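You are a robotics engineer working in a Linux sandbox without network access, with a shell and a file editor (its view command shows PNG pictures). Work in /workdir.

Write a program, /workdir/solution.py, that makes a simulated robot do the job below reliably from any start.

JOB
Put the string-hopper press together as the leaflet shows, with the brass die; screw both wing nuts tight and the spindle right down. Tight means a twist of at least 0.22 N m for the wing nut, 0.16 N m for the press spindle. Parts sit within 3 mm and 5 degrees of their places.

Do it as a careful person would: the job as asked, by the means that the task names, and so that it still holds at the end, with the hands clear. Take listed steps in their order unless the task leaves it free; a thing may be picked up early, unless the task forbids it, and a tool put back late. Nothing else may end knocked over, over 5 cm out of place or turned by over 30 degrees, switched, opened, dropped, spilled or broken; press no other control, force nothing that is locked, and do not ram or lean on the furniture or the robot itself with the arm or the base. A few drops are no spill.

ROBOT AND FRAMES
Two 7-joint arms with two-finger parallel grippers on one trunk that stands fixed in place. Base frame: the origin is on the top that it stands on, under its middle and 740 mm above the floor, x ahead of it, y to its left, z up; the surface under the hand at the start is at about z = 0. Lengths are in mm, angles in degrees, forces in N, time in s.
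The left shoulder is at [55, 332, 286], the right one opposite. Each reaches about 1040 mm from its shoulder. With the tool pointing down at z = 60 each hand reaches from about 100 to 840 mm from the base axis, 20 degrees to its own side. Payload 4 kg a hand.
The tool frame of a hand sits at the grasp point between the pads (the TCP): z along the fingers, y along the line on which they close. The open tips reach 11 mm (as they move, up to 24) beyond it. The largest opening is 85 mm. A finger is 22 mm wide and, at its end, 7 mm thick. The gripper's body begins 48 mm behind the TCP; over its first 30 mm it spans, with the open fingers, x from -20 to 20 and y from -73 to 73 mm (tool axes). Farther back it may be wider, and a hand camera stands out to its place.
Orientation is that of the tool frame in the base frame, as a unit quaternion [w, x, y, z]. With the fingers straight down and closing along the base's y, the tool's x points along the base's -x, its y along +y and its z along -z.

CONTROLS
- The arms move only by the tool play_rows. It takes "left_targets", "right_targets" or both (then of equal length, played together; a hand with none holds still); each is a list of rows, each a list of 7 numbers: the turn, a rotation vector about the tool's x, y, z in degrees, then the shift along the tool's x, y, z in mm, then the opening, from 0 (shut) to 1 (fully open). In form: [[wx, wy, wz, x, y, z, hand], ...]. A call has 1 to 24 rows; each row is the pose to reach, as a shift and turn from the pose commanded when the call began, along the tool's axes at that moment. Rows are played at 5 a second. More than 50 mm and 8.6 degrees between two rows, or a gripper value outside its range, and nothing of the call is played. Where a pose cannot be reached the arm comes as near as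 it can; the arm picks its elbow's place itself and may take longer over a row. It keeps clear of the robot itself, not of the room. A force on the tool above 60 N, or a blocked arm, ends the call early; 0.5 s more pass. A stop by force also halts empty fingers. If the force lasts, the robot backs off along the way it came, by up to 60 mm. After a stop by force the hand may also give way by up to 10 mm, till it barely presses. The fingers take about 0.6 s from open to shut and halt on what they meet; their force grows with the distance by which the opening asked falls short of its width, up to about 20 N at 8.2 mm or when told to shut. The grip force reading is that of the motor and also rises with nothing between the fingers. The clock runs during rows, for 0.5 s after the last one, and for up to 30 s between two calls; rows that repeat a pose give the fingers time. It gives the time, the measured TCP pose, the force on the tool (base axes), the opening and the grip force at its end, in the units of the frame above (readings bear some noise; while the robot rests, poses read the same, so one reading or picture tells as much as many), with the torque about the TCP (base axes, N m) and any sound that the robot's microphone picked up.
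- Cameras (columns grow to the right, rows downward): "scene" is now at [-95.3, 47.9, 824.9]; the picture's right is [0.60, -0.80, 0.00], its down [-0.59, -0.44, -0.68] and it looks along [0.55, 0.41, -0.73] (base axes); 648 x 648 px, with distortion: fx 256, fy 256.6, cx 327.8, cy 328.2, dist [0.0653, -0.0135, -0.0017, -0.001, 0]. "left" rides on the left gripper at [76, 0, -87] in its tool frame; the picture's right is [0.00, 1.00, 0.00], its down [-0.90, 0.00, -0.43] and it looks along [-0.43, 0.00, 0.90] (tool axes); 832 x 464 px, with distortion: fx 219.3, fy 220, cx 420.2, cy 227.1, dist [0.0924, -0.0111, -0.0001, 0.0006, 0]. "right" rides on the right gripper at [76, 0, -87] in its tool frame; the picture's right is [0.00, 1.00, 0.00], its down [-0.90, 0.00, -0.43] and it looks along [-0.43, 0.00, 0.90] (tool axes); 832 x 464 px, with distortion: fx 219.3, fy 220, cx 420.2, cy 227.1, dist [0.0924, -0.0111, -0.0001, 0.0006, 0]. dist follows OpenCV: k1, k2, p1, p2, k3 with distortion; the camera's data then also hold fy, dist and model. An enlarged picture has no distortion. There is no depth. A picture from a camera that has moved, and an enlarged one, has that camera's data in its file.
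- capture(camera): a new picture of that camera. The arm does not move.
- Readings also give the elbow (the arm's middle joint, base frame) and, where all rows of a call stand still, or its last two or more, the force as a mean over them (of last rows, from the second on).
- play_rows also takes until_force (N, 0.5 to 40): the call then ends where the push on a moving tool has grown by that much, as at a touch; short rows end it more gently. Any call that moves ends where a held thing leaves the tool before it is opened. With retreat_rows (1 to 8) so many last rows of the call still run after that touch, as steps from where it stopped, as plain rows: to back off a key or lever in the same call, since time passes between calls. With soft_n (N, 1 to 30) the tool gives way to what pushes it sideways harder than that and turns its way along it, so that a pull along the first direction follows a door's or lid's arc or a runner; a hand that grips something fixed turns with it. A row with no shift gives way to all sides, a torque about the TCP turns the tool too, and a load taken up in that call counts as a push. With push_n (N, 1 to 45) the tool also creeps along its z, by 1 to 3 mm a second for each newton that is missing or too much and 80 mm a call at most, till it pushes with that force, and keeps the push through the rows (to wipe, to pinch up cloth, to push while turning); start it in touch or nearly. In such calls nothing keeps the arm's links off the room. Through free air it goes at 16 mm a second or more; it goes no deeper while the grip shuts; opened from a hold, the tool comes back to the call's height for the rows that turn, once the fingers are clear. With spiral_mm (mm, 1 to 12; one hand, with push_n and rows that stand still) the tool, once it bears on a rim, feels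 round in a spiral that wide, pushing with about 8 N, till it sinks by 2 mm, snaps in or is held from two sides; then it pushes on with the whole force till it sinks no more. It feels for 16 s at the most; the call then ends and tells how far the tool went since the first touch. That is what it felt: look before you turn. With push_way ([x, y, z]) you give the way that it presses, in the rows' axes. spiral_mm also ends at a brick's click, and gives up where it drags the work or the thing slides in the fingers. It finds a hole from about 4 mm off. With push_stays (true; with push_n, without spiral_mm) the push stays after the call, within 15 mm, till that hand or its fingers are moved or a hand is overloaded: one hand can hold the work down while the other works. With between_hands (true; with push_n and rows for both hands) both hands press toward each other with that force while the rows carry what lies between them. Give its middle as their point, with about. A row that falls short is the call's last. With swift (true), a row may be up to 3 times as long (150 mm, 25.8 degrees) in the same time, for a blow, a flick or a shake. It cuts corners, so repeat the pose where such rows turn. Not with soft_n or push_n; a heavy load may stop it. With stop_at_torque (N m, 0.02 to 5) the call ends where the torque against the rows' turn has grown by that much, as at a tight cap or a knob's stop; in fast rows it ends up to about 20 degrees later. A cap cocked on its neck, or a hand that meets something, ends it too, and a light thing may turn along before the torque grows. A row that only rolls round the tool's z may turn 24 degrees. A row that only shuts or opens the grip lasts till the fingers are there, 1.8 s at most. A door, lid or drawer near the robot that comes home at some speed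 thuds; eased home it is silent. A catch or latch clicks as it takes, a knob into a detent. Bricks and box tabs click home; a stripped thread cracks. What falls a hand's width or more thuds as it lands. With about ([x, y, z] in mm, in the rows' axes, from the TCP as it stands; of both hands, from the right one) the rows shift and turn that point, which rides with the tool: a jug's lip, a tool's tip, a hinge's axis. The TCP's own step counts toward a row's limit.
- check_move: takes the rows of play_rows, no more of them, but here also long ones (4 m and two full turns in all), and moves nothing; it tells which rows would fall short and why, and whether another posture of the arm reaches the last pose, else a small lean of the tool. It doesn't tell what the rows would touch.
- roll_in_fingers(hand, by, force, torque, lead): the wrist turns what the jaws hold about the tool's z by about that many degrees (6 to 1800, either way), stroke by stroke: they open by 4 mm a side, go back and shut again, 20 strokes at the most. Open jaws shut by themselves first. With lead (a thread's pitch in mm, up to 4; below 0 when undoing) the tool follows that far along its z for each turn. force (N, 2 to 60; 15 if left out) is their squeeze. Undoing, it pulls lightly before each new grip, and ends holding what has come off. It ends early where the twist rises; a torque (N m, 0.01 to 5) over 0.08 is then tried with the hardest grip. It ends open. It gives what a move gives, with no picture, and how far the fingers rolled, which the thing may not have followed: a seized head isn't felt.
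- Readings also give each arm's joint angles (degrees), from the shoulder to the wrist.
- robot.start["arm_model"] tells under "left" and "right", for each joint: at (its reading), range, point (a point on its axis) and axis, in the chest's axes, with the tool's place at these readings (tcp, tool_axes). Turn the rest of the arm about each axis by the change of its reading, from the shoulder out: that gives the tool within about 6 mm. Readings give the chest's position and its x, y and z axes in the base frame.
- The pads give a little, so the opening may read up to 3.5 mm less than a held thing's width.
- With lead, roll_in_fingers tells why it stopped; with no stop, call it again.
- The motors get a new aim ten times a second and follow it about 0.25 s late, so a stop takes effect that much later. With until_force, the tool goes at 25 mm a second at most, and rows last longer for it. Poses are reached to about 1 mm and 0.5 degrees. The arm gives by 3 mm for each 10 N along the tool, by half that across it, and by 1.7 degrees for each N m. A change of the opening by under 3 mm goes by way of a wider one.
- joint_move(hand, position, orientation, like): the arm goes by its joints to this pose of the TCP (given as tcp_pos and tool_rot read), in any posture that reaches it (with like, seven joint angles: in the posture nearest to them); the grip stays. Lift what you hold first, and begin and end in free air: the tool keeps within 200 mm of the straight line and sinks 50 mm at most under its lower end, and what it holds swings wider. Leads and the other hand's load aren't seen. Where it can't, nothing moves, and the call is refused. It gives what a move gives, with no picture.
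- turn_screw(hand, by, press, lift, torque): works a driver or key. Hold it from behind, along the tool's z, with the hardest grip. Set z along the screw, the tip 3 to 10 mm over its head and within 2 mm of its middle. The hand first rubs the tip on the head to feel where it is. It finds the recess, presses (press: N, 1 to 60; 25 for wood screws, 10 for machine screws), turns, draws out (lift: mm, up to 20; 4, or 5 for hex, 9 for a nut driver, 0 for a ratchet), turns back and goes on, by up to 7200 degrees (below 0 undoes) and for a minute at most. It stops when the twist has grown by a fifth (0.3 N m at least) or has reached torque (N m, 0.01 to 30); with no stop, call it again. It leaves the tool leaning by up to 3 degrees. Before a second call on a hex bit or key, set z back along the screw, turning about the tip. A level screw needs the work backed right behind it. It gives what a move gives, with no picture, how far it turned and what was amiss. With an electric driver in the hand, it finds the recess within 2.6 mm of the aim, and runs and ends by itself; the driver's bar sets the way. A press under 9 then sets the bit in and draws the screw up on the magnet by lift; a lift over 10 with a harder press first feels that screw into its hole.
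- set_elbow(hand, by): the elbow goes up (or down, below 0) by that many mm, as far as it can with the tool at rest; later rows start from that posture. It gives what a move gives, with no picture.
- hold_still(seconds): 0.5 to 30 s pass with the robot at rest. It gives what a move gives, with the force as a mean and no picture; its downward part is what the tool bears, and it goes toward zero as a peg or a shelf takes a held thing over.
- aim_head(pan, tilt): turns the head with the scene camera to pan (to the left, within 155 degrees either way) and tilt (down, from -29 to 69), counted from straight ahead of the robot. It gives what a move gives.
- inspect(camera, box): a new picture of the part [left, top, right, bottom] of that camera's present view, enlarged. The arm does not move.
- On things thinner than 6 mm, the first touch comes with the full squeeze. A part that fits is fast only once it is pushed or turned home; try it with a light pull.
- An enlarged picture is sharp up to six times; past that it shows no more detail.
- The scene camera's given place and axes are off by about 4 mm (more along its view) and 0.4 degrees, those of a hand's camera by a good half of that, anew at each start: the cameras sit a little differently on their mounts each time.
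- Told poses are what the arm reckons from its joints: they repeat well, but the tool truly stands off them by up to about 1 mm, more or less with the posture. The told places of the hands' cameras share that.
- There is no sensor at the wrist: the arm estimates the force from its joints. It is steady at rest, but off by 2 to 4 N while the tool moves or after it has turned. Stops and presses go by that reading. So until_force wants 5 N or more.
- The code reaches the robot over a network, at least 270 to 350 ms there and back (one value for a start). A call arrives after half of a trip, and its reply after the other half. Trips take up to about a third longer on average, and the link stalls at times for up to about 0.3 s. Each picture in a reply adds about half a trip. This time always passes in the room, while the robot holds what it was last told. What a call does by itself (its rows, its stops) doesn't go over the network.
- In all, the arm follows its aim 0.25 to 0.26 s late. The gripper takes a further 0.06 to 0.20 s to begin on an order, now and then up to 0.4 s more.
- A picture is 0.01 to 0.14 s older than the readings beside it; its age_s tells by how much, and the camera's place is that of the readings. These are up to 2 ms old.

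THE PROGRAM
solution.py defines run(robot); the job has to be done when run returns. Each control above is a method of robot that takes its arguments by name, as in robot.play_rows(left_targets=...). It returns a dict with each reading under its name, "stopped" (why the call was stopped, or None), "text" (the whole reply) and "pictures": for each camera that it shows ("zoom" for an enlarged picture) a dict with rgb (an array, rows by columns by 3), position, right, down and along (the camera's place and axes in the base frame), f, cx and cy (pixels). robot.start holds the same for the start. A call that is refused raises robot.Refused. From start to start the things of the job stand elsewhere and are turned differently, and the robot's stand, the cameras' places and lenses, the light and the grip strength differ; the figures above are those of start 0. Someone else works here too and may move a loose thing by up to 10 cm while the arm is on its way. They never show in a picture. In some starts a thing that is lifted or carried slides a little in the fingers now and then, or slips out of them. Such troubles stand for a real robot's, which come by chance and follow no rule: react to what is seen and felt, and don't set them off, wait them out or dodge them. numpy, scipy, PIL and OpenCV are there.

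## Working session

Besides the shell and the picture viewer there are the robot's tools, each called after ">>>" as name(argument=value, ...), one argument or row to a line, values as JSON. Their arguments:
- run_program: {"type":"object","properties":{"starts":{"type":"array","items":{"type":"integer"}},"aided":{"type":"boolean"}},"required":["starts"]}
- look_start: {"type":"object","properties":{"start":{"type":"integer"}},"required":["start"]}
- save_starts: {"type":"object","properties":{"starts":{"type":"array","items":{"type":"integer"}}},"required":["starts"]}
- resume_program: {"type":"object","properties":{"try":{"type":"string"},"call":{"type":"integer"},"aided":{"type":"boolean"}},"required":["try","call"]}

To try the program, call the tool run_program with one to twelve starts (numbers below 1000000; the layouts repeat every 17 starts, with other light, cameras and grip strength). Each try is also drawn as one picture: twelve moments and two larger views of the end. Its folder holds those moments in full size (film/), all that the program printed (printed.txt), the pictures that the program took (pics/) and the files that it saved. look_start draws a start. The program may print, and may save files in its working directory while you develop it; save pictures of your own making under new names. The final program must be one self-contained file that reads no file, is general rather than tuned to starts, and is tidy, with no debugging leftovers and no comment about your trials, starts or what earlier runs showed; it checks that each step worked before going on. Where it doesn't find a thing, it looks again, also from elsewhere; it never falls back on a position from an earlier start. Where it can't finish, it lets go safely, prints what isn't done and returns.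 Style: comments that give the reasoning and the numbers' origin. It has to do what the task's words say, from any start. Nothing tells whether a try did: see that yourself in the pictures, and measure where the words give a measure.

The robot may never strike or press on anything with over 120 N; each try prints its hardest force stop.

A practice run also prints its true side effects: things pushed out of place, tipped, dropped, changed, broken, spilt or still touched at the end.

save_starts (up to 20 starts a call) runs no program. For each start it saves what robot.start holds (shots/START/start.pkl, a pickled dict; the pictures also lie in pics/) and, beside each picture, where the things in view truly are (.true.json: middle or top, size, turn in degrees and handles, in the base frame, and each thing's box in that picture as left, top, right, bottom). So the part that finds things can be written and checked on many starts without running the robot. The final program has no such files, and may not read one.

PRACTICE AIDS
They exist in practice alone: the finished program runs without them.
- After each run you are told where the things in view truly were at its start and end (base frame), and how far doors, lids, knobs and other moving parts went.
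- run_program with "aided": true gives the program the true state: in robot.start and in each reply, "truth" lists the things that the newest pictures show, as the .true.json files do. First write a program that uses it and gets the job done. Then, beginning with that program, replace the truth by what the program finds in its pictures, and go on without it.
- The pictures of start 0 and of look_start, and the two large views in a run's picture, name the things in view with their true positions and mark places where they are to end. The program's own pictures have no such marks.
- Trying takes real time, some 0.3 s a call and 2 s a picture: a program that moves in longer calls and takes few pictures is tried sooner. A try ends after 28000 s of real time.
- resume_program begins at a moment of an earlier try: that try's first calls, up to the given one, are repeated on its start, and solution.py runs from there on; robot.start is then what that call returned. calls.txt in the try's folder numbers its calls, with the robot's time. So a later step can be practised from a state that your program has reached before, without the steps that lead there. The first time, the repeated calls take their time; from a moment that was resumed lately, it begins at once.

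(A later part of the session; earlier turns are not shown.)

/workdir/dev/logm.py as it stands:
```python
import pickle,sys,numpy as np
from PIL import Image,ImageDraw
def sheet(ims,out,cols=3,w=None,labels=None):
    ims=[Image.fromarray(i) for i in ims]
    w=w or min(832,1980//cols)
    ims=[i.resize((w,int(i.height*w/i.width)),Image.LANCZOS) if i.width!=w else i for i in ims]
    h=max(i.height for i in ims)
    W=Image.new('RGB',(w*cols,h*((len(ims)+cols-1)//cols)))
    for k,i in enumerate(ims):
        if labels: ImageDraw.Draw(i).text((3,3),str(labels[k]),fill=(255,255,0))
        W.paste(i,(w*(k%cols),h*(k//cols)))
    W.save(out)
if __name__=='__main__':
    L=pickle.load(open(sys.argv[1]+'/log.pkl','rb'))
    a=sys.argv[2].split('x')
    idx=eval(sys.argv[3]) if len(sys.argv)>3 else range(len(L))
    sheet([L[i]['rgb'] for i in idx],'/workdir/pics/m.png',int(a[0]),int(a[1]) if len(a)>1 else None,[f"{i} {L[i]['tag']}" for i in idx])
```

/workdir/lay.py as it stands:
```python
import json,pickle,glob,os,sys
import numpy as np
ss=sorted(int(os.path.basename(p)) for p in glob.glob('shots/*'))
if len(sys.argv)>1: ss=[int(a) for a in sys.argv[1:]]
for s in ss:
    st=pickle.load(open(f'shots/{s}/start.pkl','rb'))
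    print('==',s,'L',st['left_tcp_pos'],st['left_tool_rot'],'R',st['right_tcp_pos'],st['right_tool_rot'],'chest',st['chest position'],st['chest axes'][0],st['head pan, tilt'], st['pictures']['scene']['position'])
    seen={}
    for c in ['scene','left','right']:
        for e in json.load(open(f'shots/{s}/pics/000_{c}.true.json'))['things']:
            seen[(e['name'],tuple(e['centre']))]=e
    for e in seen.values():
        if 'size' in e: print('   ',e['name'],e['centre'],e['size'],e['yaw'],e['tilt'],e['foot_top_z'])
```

View /workdir/start0/pics/000_scene.png

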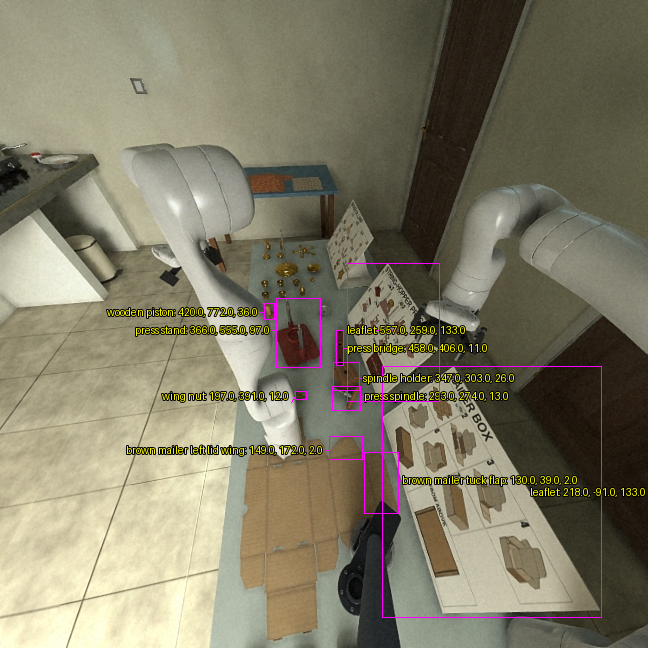

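```bash
cd /workdir; python3 lay.py 0 2 3 4 5 6 8 9 10 11 12 13 15; cat dev/m2.py
```

```text
== 0 L [168.2, 662.5, 349.1] [0.0, -0.001, 1.0, -0.001] R [368.7, 72.7, 345.8] [0.0, 0.0, 1.0, 0.001] chest [-0.0, -0.1, 285.8] [1.0, -0.0002, 0.0] [36.5, 47.1] [-95.3  47.9 824.9]
    press stand [366.0, 555.0, 97.0] [200.0, 140.0, 194.0] 59.0 0 [0.0, 194.0]
    brass die [234.0, 669.0, 8.0] [58.0, 58.0, 16.0] -90.0 0 [0.0, 16.0]
    press barrel [324.0, 732.0, 28.0] [51.0, 51.0, 56.0] -16.0 0 [0.0, 56.0]
    wooden piston [420.0, 772.0, 36.0] [44.0, 44.0, 72.0] -31.0 0 [0.0, 72.0]
    press bridge [458.0, 406.0, 11.0] [172.0, 26.0, 22.0] -146.0 0 [0.0, 22.0]
    wing nut [105.0, 493.0, 12.0] [42.0, 19.0, 25.0] 120.0 0 [0.0, 25.0]
    wing nut [197.0, 391.0, 12.0] [42.0, 19.0, 25.0] 101.0 0 [0.0, 25.0]
    press spindle [293.0, 274.0, 13.0] [90.0, 24.0, 90.0] 10.0 96 [-4.0, 30.0]
    leaflet [218.0, -91.0, 133.0] [420.0, 193.0, 265.0] -135.0 0 [0.0, 265.0]
    leaflet [557.0, 259.0, 133.0] [420.0, 193.0, 265.0] -132.0 0 [0.0, 265.0]
    spindle holder [347.0, 303.0, 26.0] [70.0, 70.0, 52.0] -120.0 0 [0.0, 52.0]
== 2 L [428.4, 460.6, 369.2] [0.001, -0.001, 1.0, -0.001] R [369.7, 65.6, 303.8] [-0.001, 0.001, 1.0, 0.0] chest [-0.1, 0.0, 285.8] [1.0, -0.0002, 0.0] [32.6, 57.6] [-100.9   37.7  811.2]
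    press stand [407.0, 489.0, 97.0] [200.0, 140.0, 194.0] -83.0 0 [0.0, 194.0]
    brass die [438.0, 776.0, 8.0] [58.0, 58.0, 16.0] 157.0 0 [0.0, 16.0]
    press barrel [509.0, 703.0, 28.0] [51.0, 51.0, 56.0] 13.0 0 [0.0, 56.0]
    wooden piston [538.0, 612.0, 36.0] [44.0, 44.0, 72.0] -102.0 0 [0.0, 72.0]
    press bridge [498.0, 356.0, 11.0] [172.0, 26.0, 22.0] 47.0 0 [0.0, 22.0]
    wing nut [192.0, 515.0, 12.0] [42.0, 19.0, 25.0] 9.0 0 [0.0, 25.0]
    wing nut [241.0, 436.0, 12.0] [42.0, 19.0, 25.0] 157.0 0 [0.0, 25.0]
    press spindle [295.0, 198.0, 13.0] [90.0, 24.0, 90.0] 69.0 96 [-4.0, 30.0]
    leaflet [252.0, -124.0, 133.0] [420.0, 193.0, 265.0] -135.0 0 [0.0, 265.0]
    leaflet [615.0, 216.0, 133.0] [420.0, 193.0, 265.0] -136.0 0 [0.0, 265.0]
    spindle holder [318.0, 325.0, 26.0] [70.0, 70.0, 52.0] -135.0 0 [0.0, 52.0]
    star die [626.0, 548.0, 8.0] [58.0, 58.0, 16.0] 45.0 0 [0.0, 16.0]
== 3 L [168.2, 662.6, 327.8] [0.0, 0.0, 1.0, 0.0] R [373.1, 49.2, 328.2] [0.0, 0.0, 1.0, 0.0] chest [-0.1, -0.2, 285.8] [1.0, -0.0002, 0.0] [48.8, 52.7] [-110.5   56.6  817.3]
    press stand [373.0, 537.0, 97.0] [200.0, 140.0, 194.0] -144.0 0 [0.0, 194.0]
    brass die [288.0, 673.0, 8.0] [58.0, 58.0, 16.0] -93.0 0 [0.0, 16.0]
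    press barrel [526.0, 734.0, 28.0] [51.0, 51.0, 56.0] 50.0 0 [0.0, 56.0]
    wooden piston [460.0, 689.0, 36.0] [44.0, 44.0, 72.0] -77.0 0 [0.0, 72.0]
    press bridge [499.0, 469.0, 11.0] [172.0, 26.0, 22.0] 52.0 0 [0.0, 22.0]
    wing nut [169.0, 530.0, 12.0] [42.0, 19.0, 25.0] -128.0 0 [0.0, 25.0]
    wing nut [176.0, 454.0, 12.0] [42.0, 19.0, 25.0] -137.0 0 [0.0, 25.0]
    press spindle [317.0, 251.0, 13.0] [90.0, 24.0, 90.0] 44.0 96 [-4.0, 30.0]
    leaflet [218.0, -91.0, 133.0] [420.0, 193.0, 265.0] -135.0 0 [0.0, 265.0]
    leaflet [595.0, 282.0, 133.0] [420.0, 193.0, 265.0] -133.0 0 [0.0, 265.0]
    spindle holder [283.0, 361.0, 26.0] [70.0, 70.0, 52.0] -135.0 0 [0.0, 52.0]
== 4 L [459.9, -0.5, 369.9] [0.0, 0.0, 1.0, 0.0] R [476.4, -581.8, 275.1] [-0.001, -0.001, 1.0, 0.001] chest [0.1, -0.0, 285.7] [1.0, 0.0, 0.0] [-28.6, 68.8] [-110.5  -27.   798.9]
    press stand [235.0, -215.0, 97.0] [200.0, 140.0, 194.0] 89.0 0 [0.0, 194.0]
    brass die [370.0, -481.0, 8.0] [58.0, 58.0, 16.0] 74.0 0 [0.0, 16.0]
    press barrel [388.0, -172.0, 28.0] [51.0, 51.0, 56.0] -55.0 0 [0.0, 56.0]
    press bridge [81.0, -189.0, 11.0] [172.0, 26.0, 22.0] -124.0 0 [0.0, 22.0]
    wing nut [398.0, -54.0, 12.0] [42.0, 19.0, 25.0] 22.0 0 [0.0, 25.0]
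    wing nut [328.0, -32.0, 12.0] [42.0, 19.0, 25.0] 178.0 0 [0.0, 25.0]
    press spindle [253.0, 18.0, 12.0] [90.0, 24.0, 90.0] 158.0 91 [-3.0, 28.0]
    oil cup [368.0, -569.0, 14.0] [49.0, 36.0, 28.0] 65.0 0 [0.0, 28.0]
    oil cup [369.0, -659.0, 14.0] [49.0, 36.0, 28.0] 100.0 0 [0.0, 28.0]
    oil cup [282.0, -564.0, 14.0] [49.0, 36.0, 28.0] 120.0 0 [0.0, 28.0]
    oil cup [290.0, -653.0, 14.0] [49.0, 36.0, 28.0] 90.0 0 [0.0, 28.0]
    lamp foot [255.0, -800.0, 115.0] [128.0, 128.0, 230.0] 90.0 0 [0.0, 230.0]
== 5 L [435.6, 451.2, 342.2] [0.0, 0.0, 1.0, 0.0] R [376.0, 11.4, 295.2] [0.0, 0.0, 1.0, 0.0] chest [-0.1, 0.0, 285.7] [1.0, -0.0002, 0.0] [45.2, 57.0] [-110.2   50.2  811.9]
    press stand [377.0, 602.0, 97.0] [200.0, 140.0, 194.0] 119.0 0 [0.0, 194.0]
    brass die [416.0, 783.0, 8.0] [58.0, 58.0, 16.0] 176.0 0 [0.0, 16.0]
    press barrel [289.0, 766.0, 28.0] [51.0, 51.0, 56.0] 90.0 0 [0.0, 56.0]
    wooden piston [503.0, 724.0, 36.0] [44.0, 44.0, 72.0] 162.0 0 [0.0, 72.0]
    press bridge [473.0, 410.0, 11.0] [172.0, 26.0, 22.0] 31.0 0 [0.0, 22.0]
    wing nut [195.0, 467.0, 12.0] [42.0, 19.0, 25.0] -20.0 0 [0.0, 25.0]
    wing nut [242.0, 529.0, 12.0] [42.0, 19.0, 25.0] -53.0 0 [0.0, 25.0]
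    press spindle [361.0, 301.0, 13.0] [90.0, 24.0, 90.0] 37.0 96 [-4.0, 30.0]
    leaflet [218.0, -91.0, 133.0] [420.0, 193.0, 265.0] -135.0 0 [0.0, 265.0]
    leaflet [635.0, 358.0, 133.0] [420.0, 193.0, 265.0] -135.0 0 [0.0, 265.0]
    spindle holder [283.0, 361.0, 26.0] [70.0, 70.0, 52.0] -135.0 0 [0.0, 52.0]
    star die [591.0, 583.0, 8.0] [58.0, 58.0, 16.0] 45.0 0 [0.0, 16.0]
== 6 L [419.9, 624.2, 278.4] [0.0, 0.0, 1.0, 0.0] R [373.8, 43.0, 270.9] [0.0, 0.0, 1.0, 0.0] chest [-0.0, 0.1, 285.7] [1.0, -0.0002, 0.0] [30.8, 46.6] [-90.6  41.4 825.6]
    press stand [388.0, 551.0, 97.0] [200.0, 140.0, 194.0] -132.0 0 [0.0, 194.0]
    brass die [397.0, 756.0, 8.0] [58.0, 58.0, 16.0] 175.0 0 [0.0, 16.0]
    press barrel [272.0, 607.0, 28.0] [51.0, 51.0, 56.0] -129.0 0 [0.0, 56.0]
    wooden piston [588.0, 650.0, 36.0] [44.0, 44.0, 72.0] -9.0 0 [0.0, 72.0]
    press bridge [466.0, 401.0, 11.0] [172.0, 26.0, 22.0] -100.0 0 [0.0, 22.0]
    wing nut [209.0, 577.0, 12.0] [42.0, 19.0, 25.0] -164.0 0 [0.0, 25.0]
    wing nut [225.0, 498.0, 12.0] [42.0, 19.0, 25.0] 108.0 0 [0.0, 25.0]
    press spindle [201.0, 398.0, 13.0] [90.0, 24.0, 90.0] 135.0 96 [-4.0, 30.0]
    leaflet [252.0, -122.0, 133.0] [420.0, 193.0, 265.0] -136.0 0 [0.0, 265.0]
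    star die [626.0, 548.0, 8.0] [58.0, 58.0, 16.0] 45.0 0 [0.0, 16.0]
    oil cup [589.0, 775.0, 14.0] [49.0, 36.0, 28.0] -105.0 0 [0.0, 28.0]
    oil cup [531.0, 839.0, 14.0] [49.0, 36.0, 28.0] -160.0 0 [0.0, 28.0]
    lotus knob [665.0, 714.0, 27.0] [29.0, 29.0, 53.0] 45.0 0 [0.0, 53.0]
    spindle holder [318.0, 325.0, 26.0] [70.0, 70.0, 52.0] -135.0 0 [0.0, 52.0]
== 8 L [73.1, 804.7, 294.2] [0.0, 0.0, 1.0, 0.0] R [370.3, 67.8, 370.0] [0.0, 0.0, 1.0, 0.0] chest [0.0, -0.0, 285.8] [1.0, -0.0002, 0.0] [39.5, 47.2] [-97.9  51.1 824.8]
    press stand [367.0, 595.0, 97.0] [200.0, 140.0, 194.0] -133.0 0 [0.0, 194.0]
    brass die [177.0, 575.0, 8.0] [58.0, 58.0, 16.0] 141.0 0 [0.0, 16.0]
    press barrel [436.0, 762.0, 28.0] [51.0, 51.0, 56.0] 14.0 0 [0.0, 56.0]
    wooden piston [523.0, 691.0, 36.0] [44.0, 44.0, 72.0] 34.0 0 [0.0, 72.0]
    press bridge [430.0, 414.0, 11.0] [172.0, 26.0, 22.0] -125.0 0 [0.0, 22.0]
    wing nut [118.0, 529.0, 12.0] [42.0, 19.0, 25.0] 51.0 0 [0.0, 25.0]
    wing nut [204.0, 491.0, 12.0] [42.0, 19.0, 25.0] 172.0 0 [0.0, 25.0]
    press spindle [317.0, 250.0, 13.0] [90.0, 24.0, 90.0] -40.0 96 [-4.0, 30.0]
    leaflet [218.0, -91.0, 133.0] [420.0, 193.0, 265.0] -135.0 0 [0.0, 265.0]
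== 9 L [451.4, -84.6, 300.6] [-0.001, 0.0, 1.0, 0.0] R [413.7, -455.9, 317.5] [0.0, 0.0, 1.0, 0.0] chest [0.1, -0.0, 285.7] [1.0, -0.0002, 0.0] [-43.1, 59.3] [-110.4  -46.4  809.1]
    press stand [197.0, -400.0, 97.0] [200.0, 140.0, 194.0] 85.0 0 [0.0, 194.0]
    brass die [140.0, -570.0, 8.0] [58.0, 58.0, 16.0] 52.0 0 [0.0, 16.0]
    press barrel [272.0, -569.0, 28.0] [51.0, 51.0, 56.0] 174.0 0 [0.0, 56.0]
    wooden piston [65.0, -681.0, 36.0] [44.0, 44.0, 72.0] 67.0 0 [0.0, 72.0]
    press bridge [319.0, -300.0, 11.0] [172.0, 26.0, 22.0] -89.0 0 [0.0, 22.0]
    wing nut [356.0, -117.0, 12.0] [42.0, 19.0, 25.0] 117.0 0 [0.0, 25.0]
    wing nut [249.0, -210.0, 12.0] [42.0, 19.0, 25.0] 28.0 0 [0.0, 25.0]
    press spindle [72.0, -116.0, 13.0] [90.0, 24.0, 90.0] 174.0 96 [-4.0, 30.0]
    oil cup [318.0, -719.0, 14.0] [49.0, 36.0, 28.0] 65.0 0 [0.0, 28.0]
    brown mailer [240.0, 130.0, 2.0] [191.0, 113.0, 3.0] 90.0 0 [0.0, 3.0]
== 10 L [207.6, 781.2, 306.7] [0.0, 0.001, 1.0, 0.0] R [375.7, 20.4, 346.9] [0.0, 0.001, 1.0, 0.0] chest [-0.1, 0.1, 285.6] [1.0, -0.0002, 0.0] [51.7, 56.0] [-115.5   56.4  813.2]
    press stand [300.0, 600.0, 97.0] [200.0, 140.0, 194.0] -94.0 0 [0.0, 194.0]
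    brass die [372.0, 779.0, 8.0] [58.0, 58.0, 16.0] 35.0 0 [0.0, 16.0]
    press barrel [438.0, 704.0, 28.0] [51.0, 51.0, 56.0] 12.0 0 [0.0, 56.0]
    wooden piston [542.0, 652.0, 36.0] [44.0, 44.0, 72.0] 9.0 0 [0.0, 72.0]
    press bridge [416.0, 343.0, 11.0] [172.0, 26.0, 22.0] 46.0 0 [0.0, 22.0]
    wing nut [123.0, 548.0, 12.0] [42.0, 19.0, 25.0] -90.0 0 [0.0, 25.0]
    wing nut [166.0, 388.0, 12.0] [42.0, 19.0, 25.0] 136.0 0 [0.0, 25.0]
    press spindle [451.0, 487.0, 13.0] [90.0, 24.0, 90.0] 46.0 96 [-4.0, 30.0]
    leaflet [218.0, -91.0, 133.0] [420.0, 193.0, 265.0] -135.0 0 [0.0, 265.0]
    oil cup [496.0, 874.0, 14.0] [49.0, 36.0, 28.0] -160.0 0 [0.0, 28.0]
== 11 L [168.7, 662.5, 344.0] [0.0, 0.001, 1.0, 0.0] R [376.0, 0.1, 341.4] [0.0, 0.0, 1.0, 0.0] chest [0.0, 0.2, 285.9] [1.0, -0.0002, 0.0] [53.8, 44.2] [-111.    66.8  829.1]
    press stand [398.0, 497.0, 97.0] [200.0, 140.0, 194.0] 59.0 0 [0.0, 194.0]
    brass die [335.0, 708.0, 8.0] [58.0, 58.0, 16.0] 60.0 0 [0.0, 16.0]
    press barrel [430.0, 744.0, 28.0] [51.0, 51.0, 56.0] 134.0 0 [0.0, 56.0]
    wooden piston [255.0, 638.0, 36.0] [44.0, 44.0, 72.0] -110.0 0 [0.0, 72.0]
    press bridge [463.0, 370.0, 11.0] [172.0, 26.0, 22.0] 41.0 0 [0.0, 22.0]
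    wing nut [225.0, 556.0, 12.0] [42.0, 19.0, 25.0] -143.0 0 [0.0, 25.0]
    wing nut [185.0, 433.0, 12.0] [42.0, 19.0, 25.0] 24.0 0 [0.0, 25.0]
    press spindle [247.0, 411.0, 35.0] [90.0, 24.0, 90.0] 52.0 45 [-6.0, 76.0]
    leaflet [218.0, -91.0, 133.0] [420.0, 193.0, 265.0] -135.0 0 [0.0, 265.0]
== 12 L [384.3, 495.0, 316.8] [-0.001, -0.001, 1.0, -0.001] R [375.9, 3.7, 276.6] [0.0, 0.0, 1.0, 0.0] chest [-0.1, -0.1, 285.8] [1.0, 0.0, 0.0] [45.4, 52.6] [-107.2   53.6  817.5]
    press stand [402.0, 511.0, 97.0] [200.0, 140.0, 194.0] -47.0 0 [0.0, 194.0]
    brass die [213.0, 527.0, 8.0] [58.0, 58.0, 16.0] 129.0 0 [0.0, 16.0]
    press barrel [470.0, 631.0, 28.0] [51.0, 51.0, 56.0] 167.0 0 [0.0, 56.0]
    wooden piston [559.0, 694.0, 36.0] [44.0, 44.0, 72.0] -98.0 0 [0.0, 72.0]
    press bridge [450.0, 327.0, 11.0] [172.0, 26.0, 22.0] -130.0 0 [0.0, 22.0]
    wing nut [298.0, 412.0, 12.0] [42.0, 19.0, 25.0] 136.0 0 [0.0, 25.0]
    wing nut [192.0, 453.0, 12.0] [42.0, 19.0, 25.0] -72.0 0 [0.0, 25.0]
    press spindle [346.0, 208.0, 13.0] [90.0, 24.0, 90.0] 61.0 96 [-4.0, 30.0]
    leaflet [252.0, -123.0, 133.0] [420.0, 193.0, 265.0] -136.0 0 [0.0, 265.0]
    spindle holder [318.0, 325.0, 26.0] [70.0, 70.0, 52.0] -135.0 0 [0.0, 52.0]
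    star die [626.0, 548.0, 8.0] [58.0, 58.0, 16.0] 45.0 0 [0.0, 16.0]
    leaflet [672.0, 283.0, 133.0] [420.0, 193.0, 265.0] -133.0 0 [0.0, 265.0]
== 13 L [419.2, 466.6, 366.3] [0.001, 0.0, 1.0, 0.0] R [373.3, 48.8, 283.5] [0.001, 0.0, 1.0, 0.0] chest [-0.1, -0.1, 285.8] [1.0, -0.0002, 0.0] [44.8, 48.5] [-103.9   55.9  823.1]
    press stand [372.0, 546.0, 97.0] [200.0, 140.0, 194.0] -143.0 0 [0.0, 194.0]
    brass die [157.0, 502.0, 8.0] [58.0, 58.0, 16.0] -7.0 0 [0.0, 16.0]
    press barrel [381.0, 787.0, 28.0] [51.0, 51.0, 56.0] 99.0 0 [0.0, 56.0]
    wooden piston [657.0, 645.0, 36.0] [44.0, 44.0, 72.0] 139.0 0 [0.0, 72.0]
    press bridge [494.0, 468.0, 11.0] [172.0, 26.0, 22.0] -141.0 0 [0.0, 22.0]
    wing nut [182.0, 366.0, 12.0] [42.0, 19.0, 25.0] 64.0 0 [0.0, 25.0]
    wing nut [222.0, 433.0, 12.0] [42.0, 19.0, 25.0] 169.0 0 [0.0, 25.0]
    press spindle [398.0, 322.0, 13.0] [90.0, 24.0, 90.0] -42.0 96 [-4.0, 30.0]
    leaflet [218.0, -91.0, 133.0] [420.0, 193.0, 265.0] -135.0 0 [0.0, 265.0]
    leaflet [622.0, 308.0, 133.0] [420.0, 193.0, 265.0] -133.0 0 [0.0, 265.0]
    spindle holder [283.0, 361.0, 26.0] [70.0, 70.0, 52.0] -135.0 0 [0.0, 52.0]
    star die [591.0, 583.0, 8.0] [58.0, 58.0, 16.0] 45.0 0 [0.0, 16.0]
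== 15 L [168.3, 662.3, 334.4] [0.0, 0.001, 1.0, 0.0] R [370.5, 67.0, 300.4] [0.001, 0.0, 1.0, 0.001] chest [-0.1, 0.0, 286.0] [1.0, -0.0002, 0.0] [29.5, 51.5] [-93.6  37.7 818.9]
    press stand [368.0, 592.0, 97.0] [200.0, 140.0, 194.0] -142.0 0 [0.0, 194.0]
    brass die [446.0, 740.0, 8.0] [58.0, 58.0, 16.0] -55.0 0 [0.0, 16.0]
    press barrel [193.0, 629.0, 28.0] [51.0, 51.0, 56.0] -126.0 0 [0.0, 56.0]
    wooden piston [408.0, 834.0, 36.0] [44.0, 44.0, 72.0] 1.0 0 [0.0, 72.0]
    press bridge [461.0, 473.0, 11.0] [172.0, 26.0, 22.0] 16.0 0 [0.0, 22.0]
    wing nut [137.0, 420.0, 12.0] [42.0, 19.0, 25.0] 98.0 0 [0.0, 25.0]
    wing nut [227.0, 476.0, 12.0] [42.0, 19.0, 25.0] -150.0 0 [0.0, 25.0]
    press spindle [346.0, 298.0, 13.0] [90.0, 24.0, 90.0] 136.0 96 [-4.0, 30.0]
    leaflet [218.0, -91.0, 133.0] [420.0, 193.0, 265.0] -135.0 0 [0.0, 265.0]
    spindle holder [283.0, 361.0, 26.0] [70.0, 70.0, 52.0] -135.0 0 [0.0, 52.0]
exec(open('/workdir/dev/ba.py').read())
L=pickle.load(open('/workdir/runs/007_start2/log.pkl','rb'))
L5=pickle.load(open('/workdir/runs/005_start2/log.pkl','rb'))
V=lambda *t:[c for c in L if c['tag'] in t]
flat=lambda p:shift(p.x,p.y,0)@turn(z=p.get('yaw',0))
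O={}
O['holder']=dict(p=D(x=318,y=325,yaw=-135,r=8),step=2,views=V('spindle holder'),f=lambda p:([Slab('w',rectangle(-35,35,-35,35),0,52),Turned('w',[(p.r,52),(0,52),(0,51.9)])],flat(p)))
O['barrel']=dict(p=D(x=509,y=703,ro=25,ri=22.5,h=56),step=1.5,views=V('press barrel'),f=lambda p:([Turned('b',[(p.ri,0),(p.ro,0),(p.ro,p.h),(p.ri+.8,p.h),(p.ri,p.h-.8)])],flat(p)))
O['die']=dict(p=D(x=438,y=776,ro=29,rc=27.5,ri=26,zc=14.5,h=16,zf=3),step=1.5,views=V('brass die'),f=lambda p:([Turned('b',[(0,0),(p.ro,0),(p.ro,p.h),(p.rc,p.h),(p.ri,p.zc),(p.ri,p.zf),(0,p.zf)])],flat(p)))
O['piston']=dict(p=D(x=538,y=612,ro=22,rc=20.5,zc=12.5,zh=14,rs=12,zs=71,rt=11,h=72),step=1.5,views=V('wooden piston'),f=lambda p:([Turned('b',[(0,0),(p.ro,1),(p.ro,p.zc),(p.rc,p.zh),(p.rs,p.zh),(p.rs,p.zs),(p.rt,p.h),(0,p.h)])],flat(p)))
O['bridge']=dict(p=D(x=498,y=356,yaw=47,a=86,b=13,h=12,e=72,r=4.5,ro=11,rc=8,ri=6,zc=20,hb=22),step=1.5,views=V('press bridge'),f=lambda p:([Slab('w',rectangle(-p.a,p.a,-p.b,p.b),0,p.h),Turned('b',[(p.ri,0),(p.ro,p.h),(p.ro,p.hb),(p.rc,p.hb),(p.ri,p.zc)])]+[Turned('w',[(p.r,p.h),(0,p.h),(0,p.h-.1)],shift(s*p.e)) for s in (1,-1)],flat(p)))
def nut(p):
    return [Turned('b',[(p.ri,0),(p.ro,0),(p.rt,p.h),(p.ri,p.h)])]+[Slab('b',rectangle(-p.a,p.a,-p.b,p.b,p.rr),-p.t,p.t,turn(z=s)@shift(p.wx,0,p.wz)@turn(y=p.ang)@turn(x=90)) for s in (0,180)],flat(p)
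O['nut']=dict(p=D(x=192,y=515,yaw=9,ri=4,ro=9.5,rt=9,h=13,a=5.5,b=11,rr=3.5,t=2,wx=13.5,wz=14,ang=20),step=1,views=V('wing nut'),f=nut)
def spindle(p):
    return [Turned('s',[(0,0),(p.r0,0),(p.r1,2),(p.r1,p.z1),(p.rc,p.z1),(p.rc,p.z2),(p.rs,p.z2),(p.rs,p.zh),(0,p.zh)]),Turned('w',[(0,-p.l),(p.re,-p.l),(p.rh,-p.lc),(p.rh,p.lc),(p.re,p.l),(0,p.l)],shift(z=p.zh)@turn(y=90))],shift(p.x,p.y,p.z)@turn(z=p.yaw)@turn(x=p.tilt)@turn(z=p.roll)@shift(z=-45)
O['spindle']=dict(p=D(x=295,y=198,z=13,yaw=69,tilt=96,roll=0,r0=4.5,r1=6,z1=49,z2=54,rc=11.5,rs=7,zh=81,l=45,lc=43,re=7,rh=9),step=1.5,views=V('press spindle'),f=spindle)
def stand(p):
    return [Slab('r',rectangle(-p.a,p.a,-p.b,p.b,p.rr),1,p.h),Turned('r',[(p.r0,p.z0),(p.ro,p.z0),(p.ro,p.zt),(p.rc,p.zt),(p.ri,p.zc),(p.ri,p.zs),(p.r0,p.zs)])]+[Turned('s',[(0,0),(p.rb,p.h),(p.rk,p.zk),(p.rp,p.zk+1),(p.rp,p.zp),(p.rq,p.zp),(p.rq,p.zq),(p.rt,p.top),(0,p.top)],shift(s*p.e)) for s in (1,-1)]+[Slab('r',rectangle(34,64,-p.w,p.w),p.w0,p.w1,turn(z=s)) for s in (0,180)],flat(p)
O['stand']=dict(p=D(x=407,y=489,yaw=-83,a=100,b=70,rr=22,h=8,r0=23,z0=50,ro=36,zt=64,rc=32,ri=30,zc=62,zs=57,rb=13,rk=11,zk=62,rp=7.5,zp=170,rq=4,zq=193,rt=3,top=194,e=72,w=9,w0=52,w1=60),step=1.5,views=V('ring','stand','stud0','stud1')+L5[:15],f=stand)
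cam=D(x=0,y=0,z=0,a=0,b=0,c=0)
if __name__=='__main__':
    ba(O,cam,['holder','barrel','die'],[3,3,2,2,1,1,.5,.5],only=['yaw'])
    ba(O,cam,list(O),[1.5,1,1],only=['x','y','z','yaw','tilt'],freecam=False)
    ba(O,cam,list(O),[1.5,1.5,1,1,.7,.5],freecam=False,prior=1)
    ba(O,cam,list(O),[.5,.3,.3,.2,.2],prior=1)
    pickle.dump((dict(cam),{n:dict(o['p']) for n,o in O.items()}),open('ba1.pkl','wb'))
    ims=[]
    for n,ix in dict(barrel=[2],die=[1],piston=[3],bridge=[2],nut=[1],spindle=[0],stand=[2,6,7,12,13,15]).items():
        a=ba(O,cam,[n],[.2],freecam=False,only=['x']); ims+=[a[i] for i in ix]
    sheet(ims,'/workdir/pics/m.png',3)
```

```bash
cd /workdir; python3 - <<'E'
import pickle
for r in ['005_start2','007_start2','011_start19','012_start19','016_start19','017_start19']:
    L=pickle.load(open(f'runs/{r}/log.pkl','rb'))
    print(r,[(i,c['tag'],c['rgb'].shape[:2],round(c['f'])) for i,c in enumerate(L)])
E
python3 - <<'E'
import pickle
c,ps=pickle.load(open('/workdir/dev/ba2.pkl','rb'))
print(c)
for k,v in ps.items(): print(k,{a:round(float(b),2) for a,b in v.items()})
st=pickle.load(open('/workdir/shots/0/start.pkl','rb'))
print(st.keys()); print(st['arm_model']); print({k:v for k,v in st['pictures']['left'].items() if k!='rgb'})
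E
```

```text
005_start2 [(0, 'ring', (461, 832), 1718), (1, 'stud', (461, 832), 2372), (2, 'stud', (461, 832), 2326), (3, 'ring', (461, 832), 1718), (4, 'stud', (461, 832), 2610), (5, 'stud', (461, 832), 2170), (6, 'ring', (461, 832), 1718), (7, 'stud', (461, 832), 2424), (8, 'stud', (461, 832), 2282), (9, 'ring', (461, 832), 1718), (10, 'stud', (461, 832), 2174), (11, 'stud', (461, 832), 2540), (12, 'ring', (461, 832), 1718), (13, 'stud', (461, 832), 2177), (14, 'stud', (461, 832), 2540), (15, 'fingers', (461, 832), 722), (16, 'fingers', (461, 832), 948), (17, 'fingers', (461, 832), 723), (18, 'fingers', (461, 832), 723), (19, 'gripper', (461, 832), 889), (20, 'gripper', (461, 832), 882), (21, 'gripper', (461, 832), 882), (22, 'gripper', (461, 832), 882), (23, 'gripper', (461, 832), 882), (24, 'gripper', (461, 832), 882)]
007_start2 [(0, 'ring', (461, 832), 1168), (1, 'stand', (461, 832), 668), (2, 'stud0', (461, 832), 1742), (3, 'stud1', (461, 832), 1517), (4, 'brass die', (461, 832), 1868), (5, 'press barrel', (461, 832), 2034), (6, 'wooden piston', (461, 832), 1623), (7, 'press bridge', (461, 832), 971), (8, 'spindle holder', (461, 832), 1361), (9, 'fingers', (461, 832), 612), (10, 'stand', (461, 832), 750), (11, 'stud1', (461, 832), 1742), (12, 'press barrel', (461, 832), 1651), (13, 'wooden piston', (461, 832), 1341), (14, 'wing nut', (461, 832), 2757), (15, 'spindle holder', (461, 832), 1985), (16, 'fingers', (461, 832), 612), (17, 'ring', (461, 832), 1287), (18, 'stand', (461, 832), 731), (19, 'stud0', (461, 832), 1900), (20, 'stud1', (461, 832), 1881), (21, 'brass die', (461, 832), 1950), (22, 'press barrel', (461, 832), 1691), (23, 'wooden piston', (461, 832), 1258), (24, 'press bridge', (461, 832), 869), (25, 'spindle holder', (461, 832), 1839), (26, 'fingers',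 (461, 832), 612), (27, 'stand', (461, 832), 842), (28, 'press bridge', (461, 832), 888), (29, 'wing nut', (461, 832), 3489), (30, 'press spindle', (461, 832), 1100), (31, 'spindle holder', (461, 832), 1519), (32, 'fingers', (461, 832), 612), (33, 'ring', (461, 832), 1210), (34, 'stand', (461, 832), 683), (35, 'stud1', (461, 832), 1387), (36, 'wooden piston', (461, 832), 1237), (37, 'wing nut', (461, 832), 2555), (38, 'press spindle', (461, 832), 1749), (39, 'spindle holder', (461, 832), 1875), (40, 'fingers', (461, 832), 612), (41, 'press barrel', (461, 832), 2355), (42, 'wooden piston', (461, 832), 1919), (43, 'wing nut', (461, 832), 2302), (44, 'spindle holder', (461, 832), 1560), (45, 'fingers', (461, 832), 612), (46, 'brass die', (461, 832), 1857), (47, 'press barrel', (461, 832), 2085), (48, 'wooden piston', (461, 832), 1794), (49, 'wing nut', (461, 832), 3020), (50, 'fingers', (461, 832), 612), (51, 'ring', (461, 832), 1153), (52, 'stand', (461, 832), 658), (53, 'stud0', (461, 832), 1645), (54, 'wooden piston', (461, 832), 1575), (55, 'press bridge', (461, 832), 948), (56, 'press spindle', (461, 832), 1111), (57, 'spindle holder', (461, 832), 1333), (58, 'fingers', (461, 832), 612)]
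011_start19 [(0, 'cap', (464, 832), 219), (1, 'hand', (461, 832), 980), (2, 'hand', (461, 832), 980), (3, 'hand', (461, 832), 651), (4, 'hand', (461, 832), 980), (5, 'hand', (461, 832), 980), (6, 'hand', (461, 832), 980)]
012_start19 [(0, 'hand', (461, 832), 980), (1, 'hand', (461, 832), 980), (2, 'hand', (461, 832), 980), (3, 'hand', (461, 832), 980), (4, 'hand', (461, 832), 980), (5, 'hand', (461, 832), 980)]
016_start19 [(0, 'sp', (461, 832), 635), (1, 'hand', (461, 832), 592), (2, 'hand', (461, 832), 592), (3, 'hand', (461, 832), 494), (4, 'hand', (461, 832), 592), (5, 'hand', (461, 832), 592), (6, 'hand', (461, 832), 592), (7, 'hand', (461, 832), 592)]
017_start19 [(0, 'hand', (461, 832), 494), (1, 'hand', (461, 832), 592), (2, 'hand', (461, 832), 592), (3, 'hand', (461, 832), 592), (4, 'hand', (461, 832), 592)]
{'x': np.float64(-1.7967796128768907), 'y': np.float64(0.5932855823309616), 'z': np.float64(3.0759632843427234), 'a': np.float64(-0.022139761044208523), 'b': np.float64(-0.05595069389665607), 'c': np.float64(0.3044400508082066)}
holder {'x': 317.25, 'y': 324.89, 'yaw': -134.99, 'r': 8.56}
barrel {'x': 508.29, 'y': 702.83, 'ro': 25.5, 'ri': 22.87, 'h': 55.93}
die {'x': 437.83, 'y': 775.41, 'ro': 28.96, 'rc': 27.37, 'ri': 26.14, 'zc': 14.84, 'h': 16.12, 'zf': 3.13}
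piston {'x': 537.22, 'y': 611.94, 'ro': 21.9, 'rc': 19.98, 'zc': 13.99, 'zh': 16.18, 'rs': 11.98, 'zs': 71.01, 'rt': 10.98, 'h': 72.09}
bridge {'x': 497.16, 'y': 355.91, 'yaw': 46.72, 'a': 85.65, 'b': 12.86, 'h': 15.71, 'e': 71.98, 'r': 4.61, 'ro': 12.48, 'rc': 8.99, 'ri': 7.42, 'zc': 20.39, 'hb': 22.05}
nut {'x': 191.09, 'y': 514.45, 'yaw': 8.55, 'ri': 4.29, 'ro': 9.5, 'rt': 9.48, 'h': 11.93, 'a': 5.11, 'b': 10.52, 'rr': 4.8, 't': 1.94, 'wx': 13.84, 'wz': 14.45, 'ang': 17.76}
spindle {'x': 294.33, 'y': 198.16, 'z': 12.81, 'yaw': 69.26, 'tilt': 95.6, 'roll': -0.08, 'r0': 4.39, 'r1': 5.09, 'z1': 48.06, 'z2': 53.11, 'rc': 11.96, 'rs': 7.07, 'zh': 80.79, 'l': 44.93, 'lc': 42.97, 're': 6.98, 'rh': 8.86}
stand {'x': 405.78, 'y': 488.14, 'yaw': -83.24, 'a': 99.71, 'b': 69.86, 'rr': 24.7, 'h': 13.49, 'r0': 21.91, 'z0': 58.02, 'ro': 36.01, 'zt': 71.94, 'rc': 31.64, 'ri': 29.62, 'zc': 69.86, 'zs': 65.92, 'rb': 13.44, 'rk': 10.67, 'zk': 66.87, 'rp': 7.47, 'zp': 169.52, 'rq': 3.97, 'zq': 192.26, 'rt': 3.0, 'top': 194.08, 'e': 71.97, 'w': 9.83, 'w0': 59.1, 'w1': 65.15}
dict_keys(['stopped', 'text', 'time', 'left_tcp_pos', 'left_tool_rot', 'left_ft_force', 'left_torque', 'left_width', 'left_gripper_force', 'left_joint angles', 'left_elbow', 'right_tcp_pos', 'right_tool_rot', 'right_ft_force', 'right_torque', 'right_width', 'right_gripper_force', 'right_joint angles', 'right_elbow', 'chest position', 'chest axes', 'head pan, tilt', 'pictures', 'arm_model'])
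{'left': {'at': [-64.17, 5.11, 8.96, 93.38, -0.83, 81.62, -106.86], 'range': [[-175.0, 175.0], [-126.0, 126.0], [-175.0, 175.0], [2.0, 145.0], [-175.0, 175.0], [-117.0, 117.0], [-175.0, 175.0]], 'point': [[60.0, 330.0, -128.3], [55.2, 332.3, 0.0], [57.6, 352.0, 209.6], [71.8, 367.0, 419.0], [137.5, 562.5, 388.4], [167.9, 662.8, 372.9], [168.2, 662.6, 205.4]], 'axis': [[0.0, 0.0, -1.0], [-0.9001, 0.4357, 0.0], [0.0388, 0.0801, 0.996], [-0.9567, 0.2908, 0.0139], [0.2858, 0.947, -0.1466], [-0.9574, 0.2888, -0.0005], [0.0003, -0.0009, -1.0]], 'slides': [False, False, False, False, False, False, False], 'tcp': [168.2, 662.5, 63.4], 'tool_axes': [[-1.0, -0.0013, -0.0003], [-0.0013, 1.0, -0.0009], [0.0003, -0.0009, -1.0]]}, 'right': {'at': [53.07, 27.23, 1.31, 63.62, -0.65, 89.1, 128.11], 'range': [[-175.0, 175.0], [-126.0, 126.0], [-175.0, 175.0], [2.0, 145.0], [-175.0, 175.0], [-117.0, 117.0], [-175.0, 175.0]], 'point': [[60.0, -330.0, -128.3], [64.3, -333.2, 0.0], [127.2, -260.1, 187.1], [180.0, -179.2, 374.1], [303.6, -11.3, 371.0], [368.8, 72.1, 369.4], [368.7, 72.5, 202.0]], 'axis': [[0.0, 0.0, 1.0], [-0.7994, 0.6008, 0.0], [-0.2749, -0.3657, -0.8892], [-0.787, 0.6169, -0.0104], [-0.617, -0.7868, 0.0146], [-0.7869, 0.6171, 0.0009], [0.0, -0.0014, 1.0]], 'slides': [False, False, False, False, False, False, False], 'tcp': [368.7, 72.7, 59.9], 'tool_axes': [[-1.0, -0.0002, 0.0], [-0.0002, 1.0, 0.0014], [0.0, 0.0014, -1.0]]}}
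{'position': array([ 92.3, 662.1, 436. ]), 'right': array([-0.    ,  1.    , -0.0011]), 'down': array([9.029e-01, 4.000e-04, 4.298e-01]), 'along': array([ 4.298e-01, -9.000e-04, -9.029e-01]), 'f': 219.3, 'cx': 420.2, 'cy': 227.1, 'fy': 220.0, 'dist': array([ 0.0924, -0.0111, -0.0001,  0.0006,  0.    ]), 'model': 'radial', 'age_s': 0.032}
```

```bash
cd /workdir; python3 dev/logm.py runs/007_start2 3x640 "[1,4,5,6,7,8,9,14,30]"; cp pics/m.png pics/m1.png; python3 - <<'E'
import sys; sys.path.insert(0,'/workdir/dev')
from logm import sheet
import pickle
ims=[];lab=[]
for s,c in [(2,'left'),(4,'right'),(6,'left'),(9,'right'),(12,'left'),(11,'left')]:
    st=pickle.load(open(f'/workdir/shots/{s}/start.pkl','rb')); ims.append(st['pictures'][c]['rgb']); lab.append(f'{s} {c}')
sheet(ims,'/workdir/pics/m.png',2,832,lab)
E
```

```text
(no output)
```

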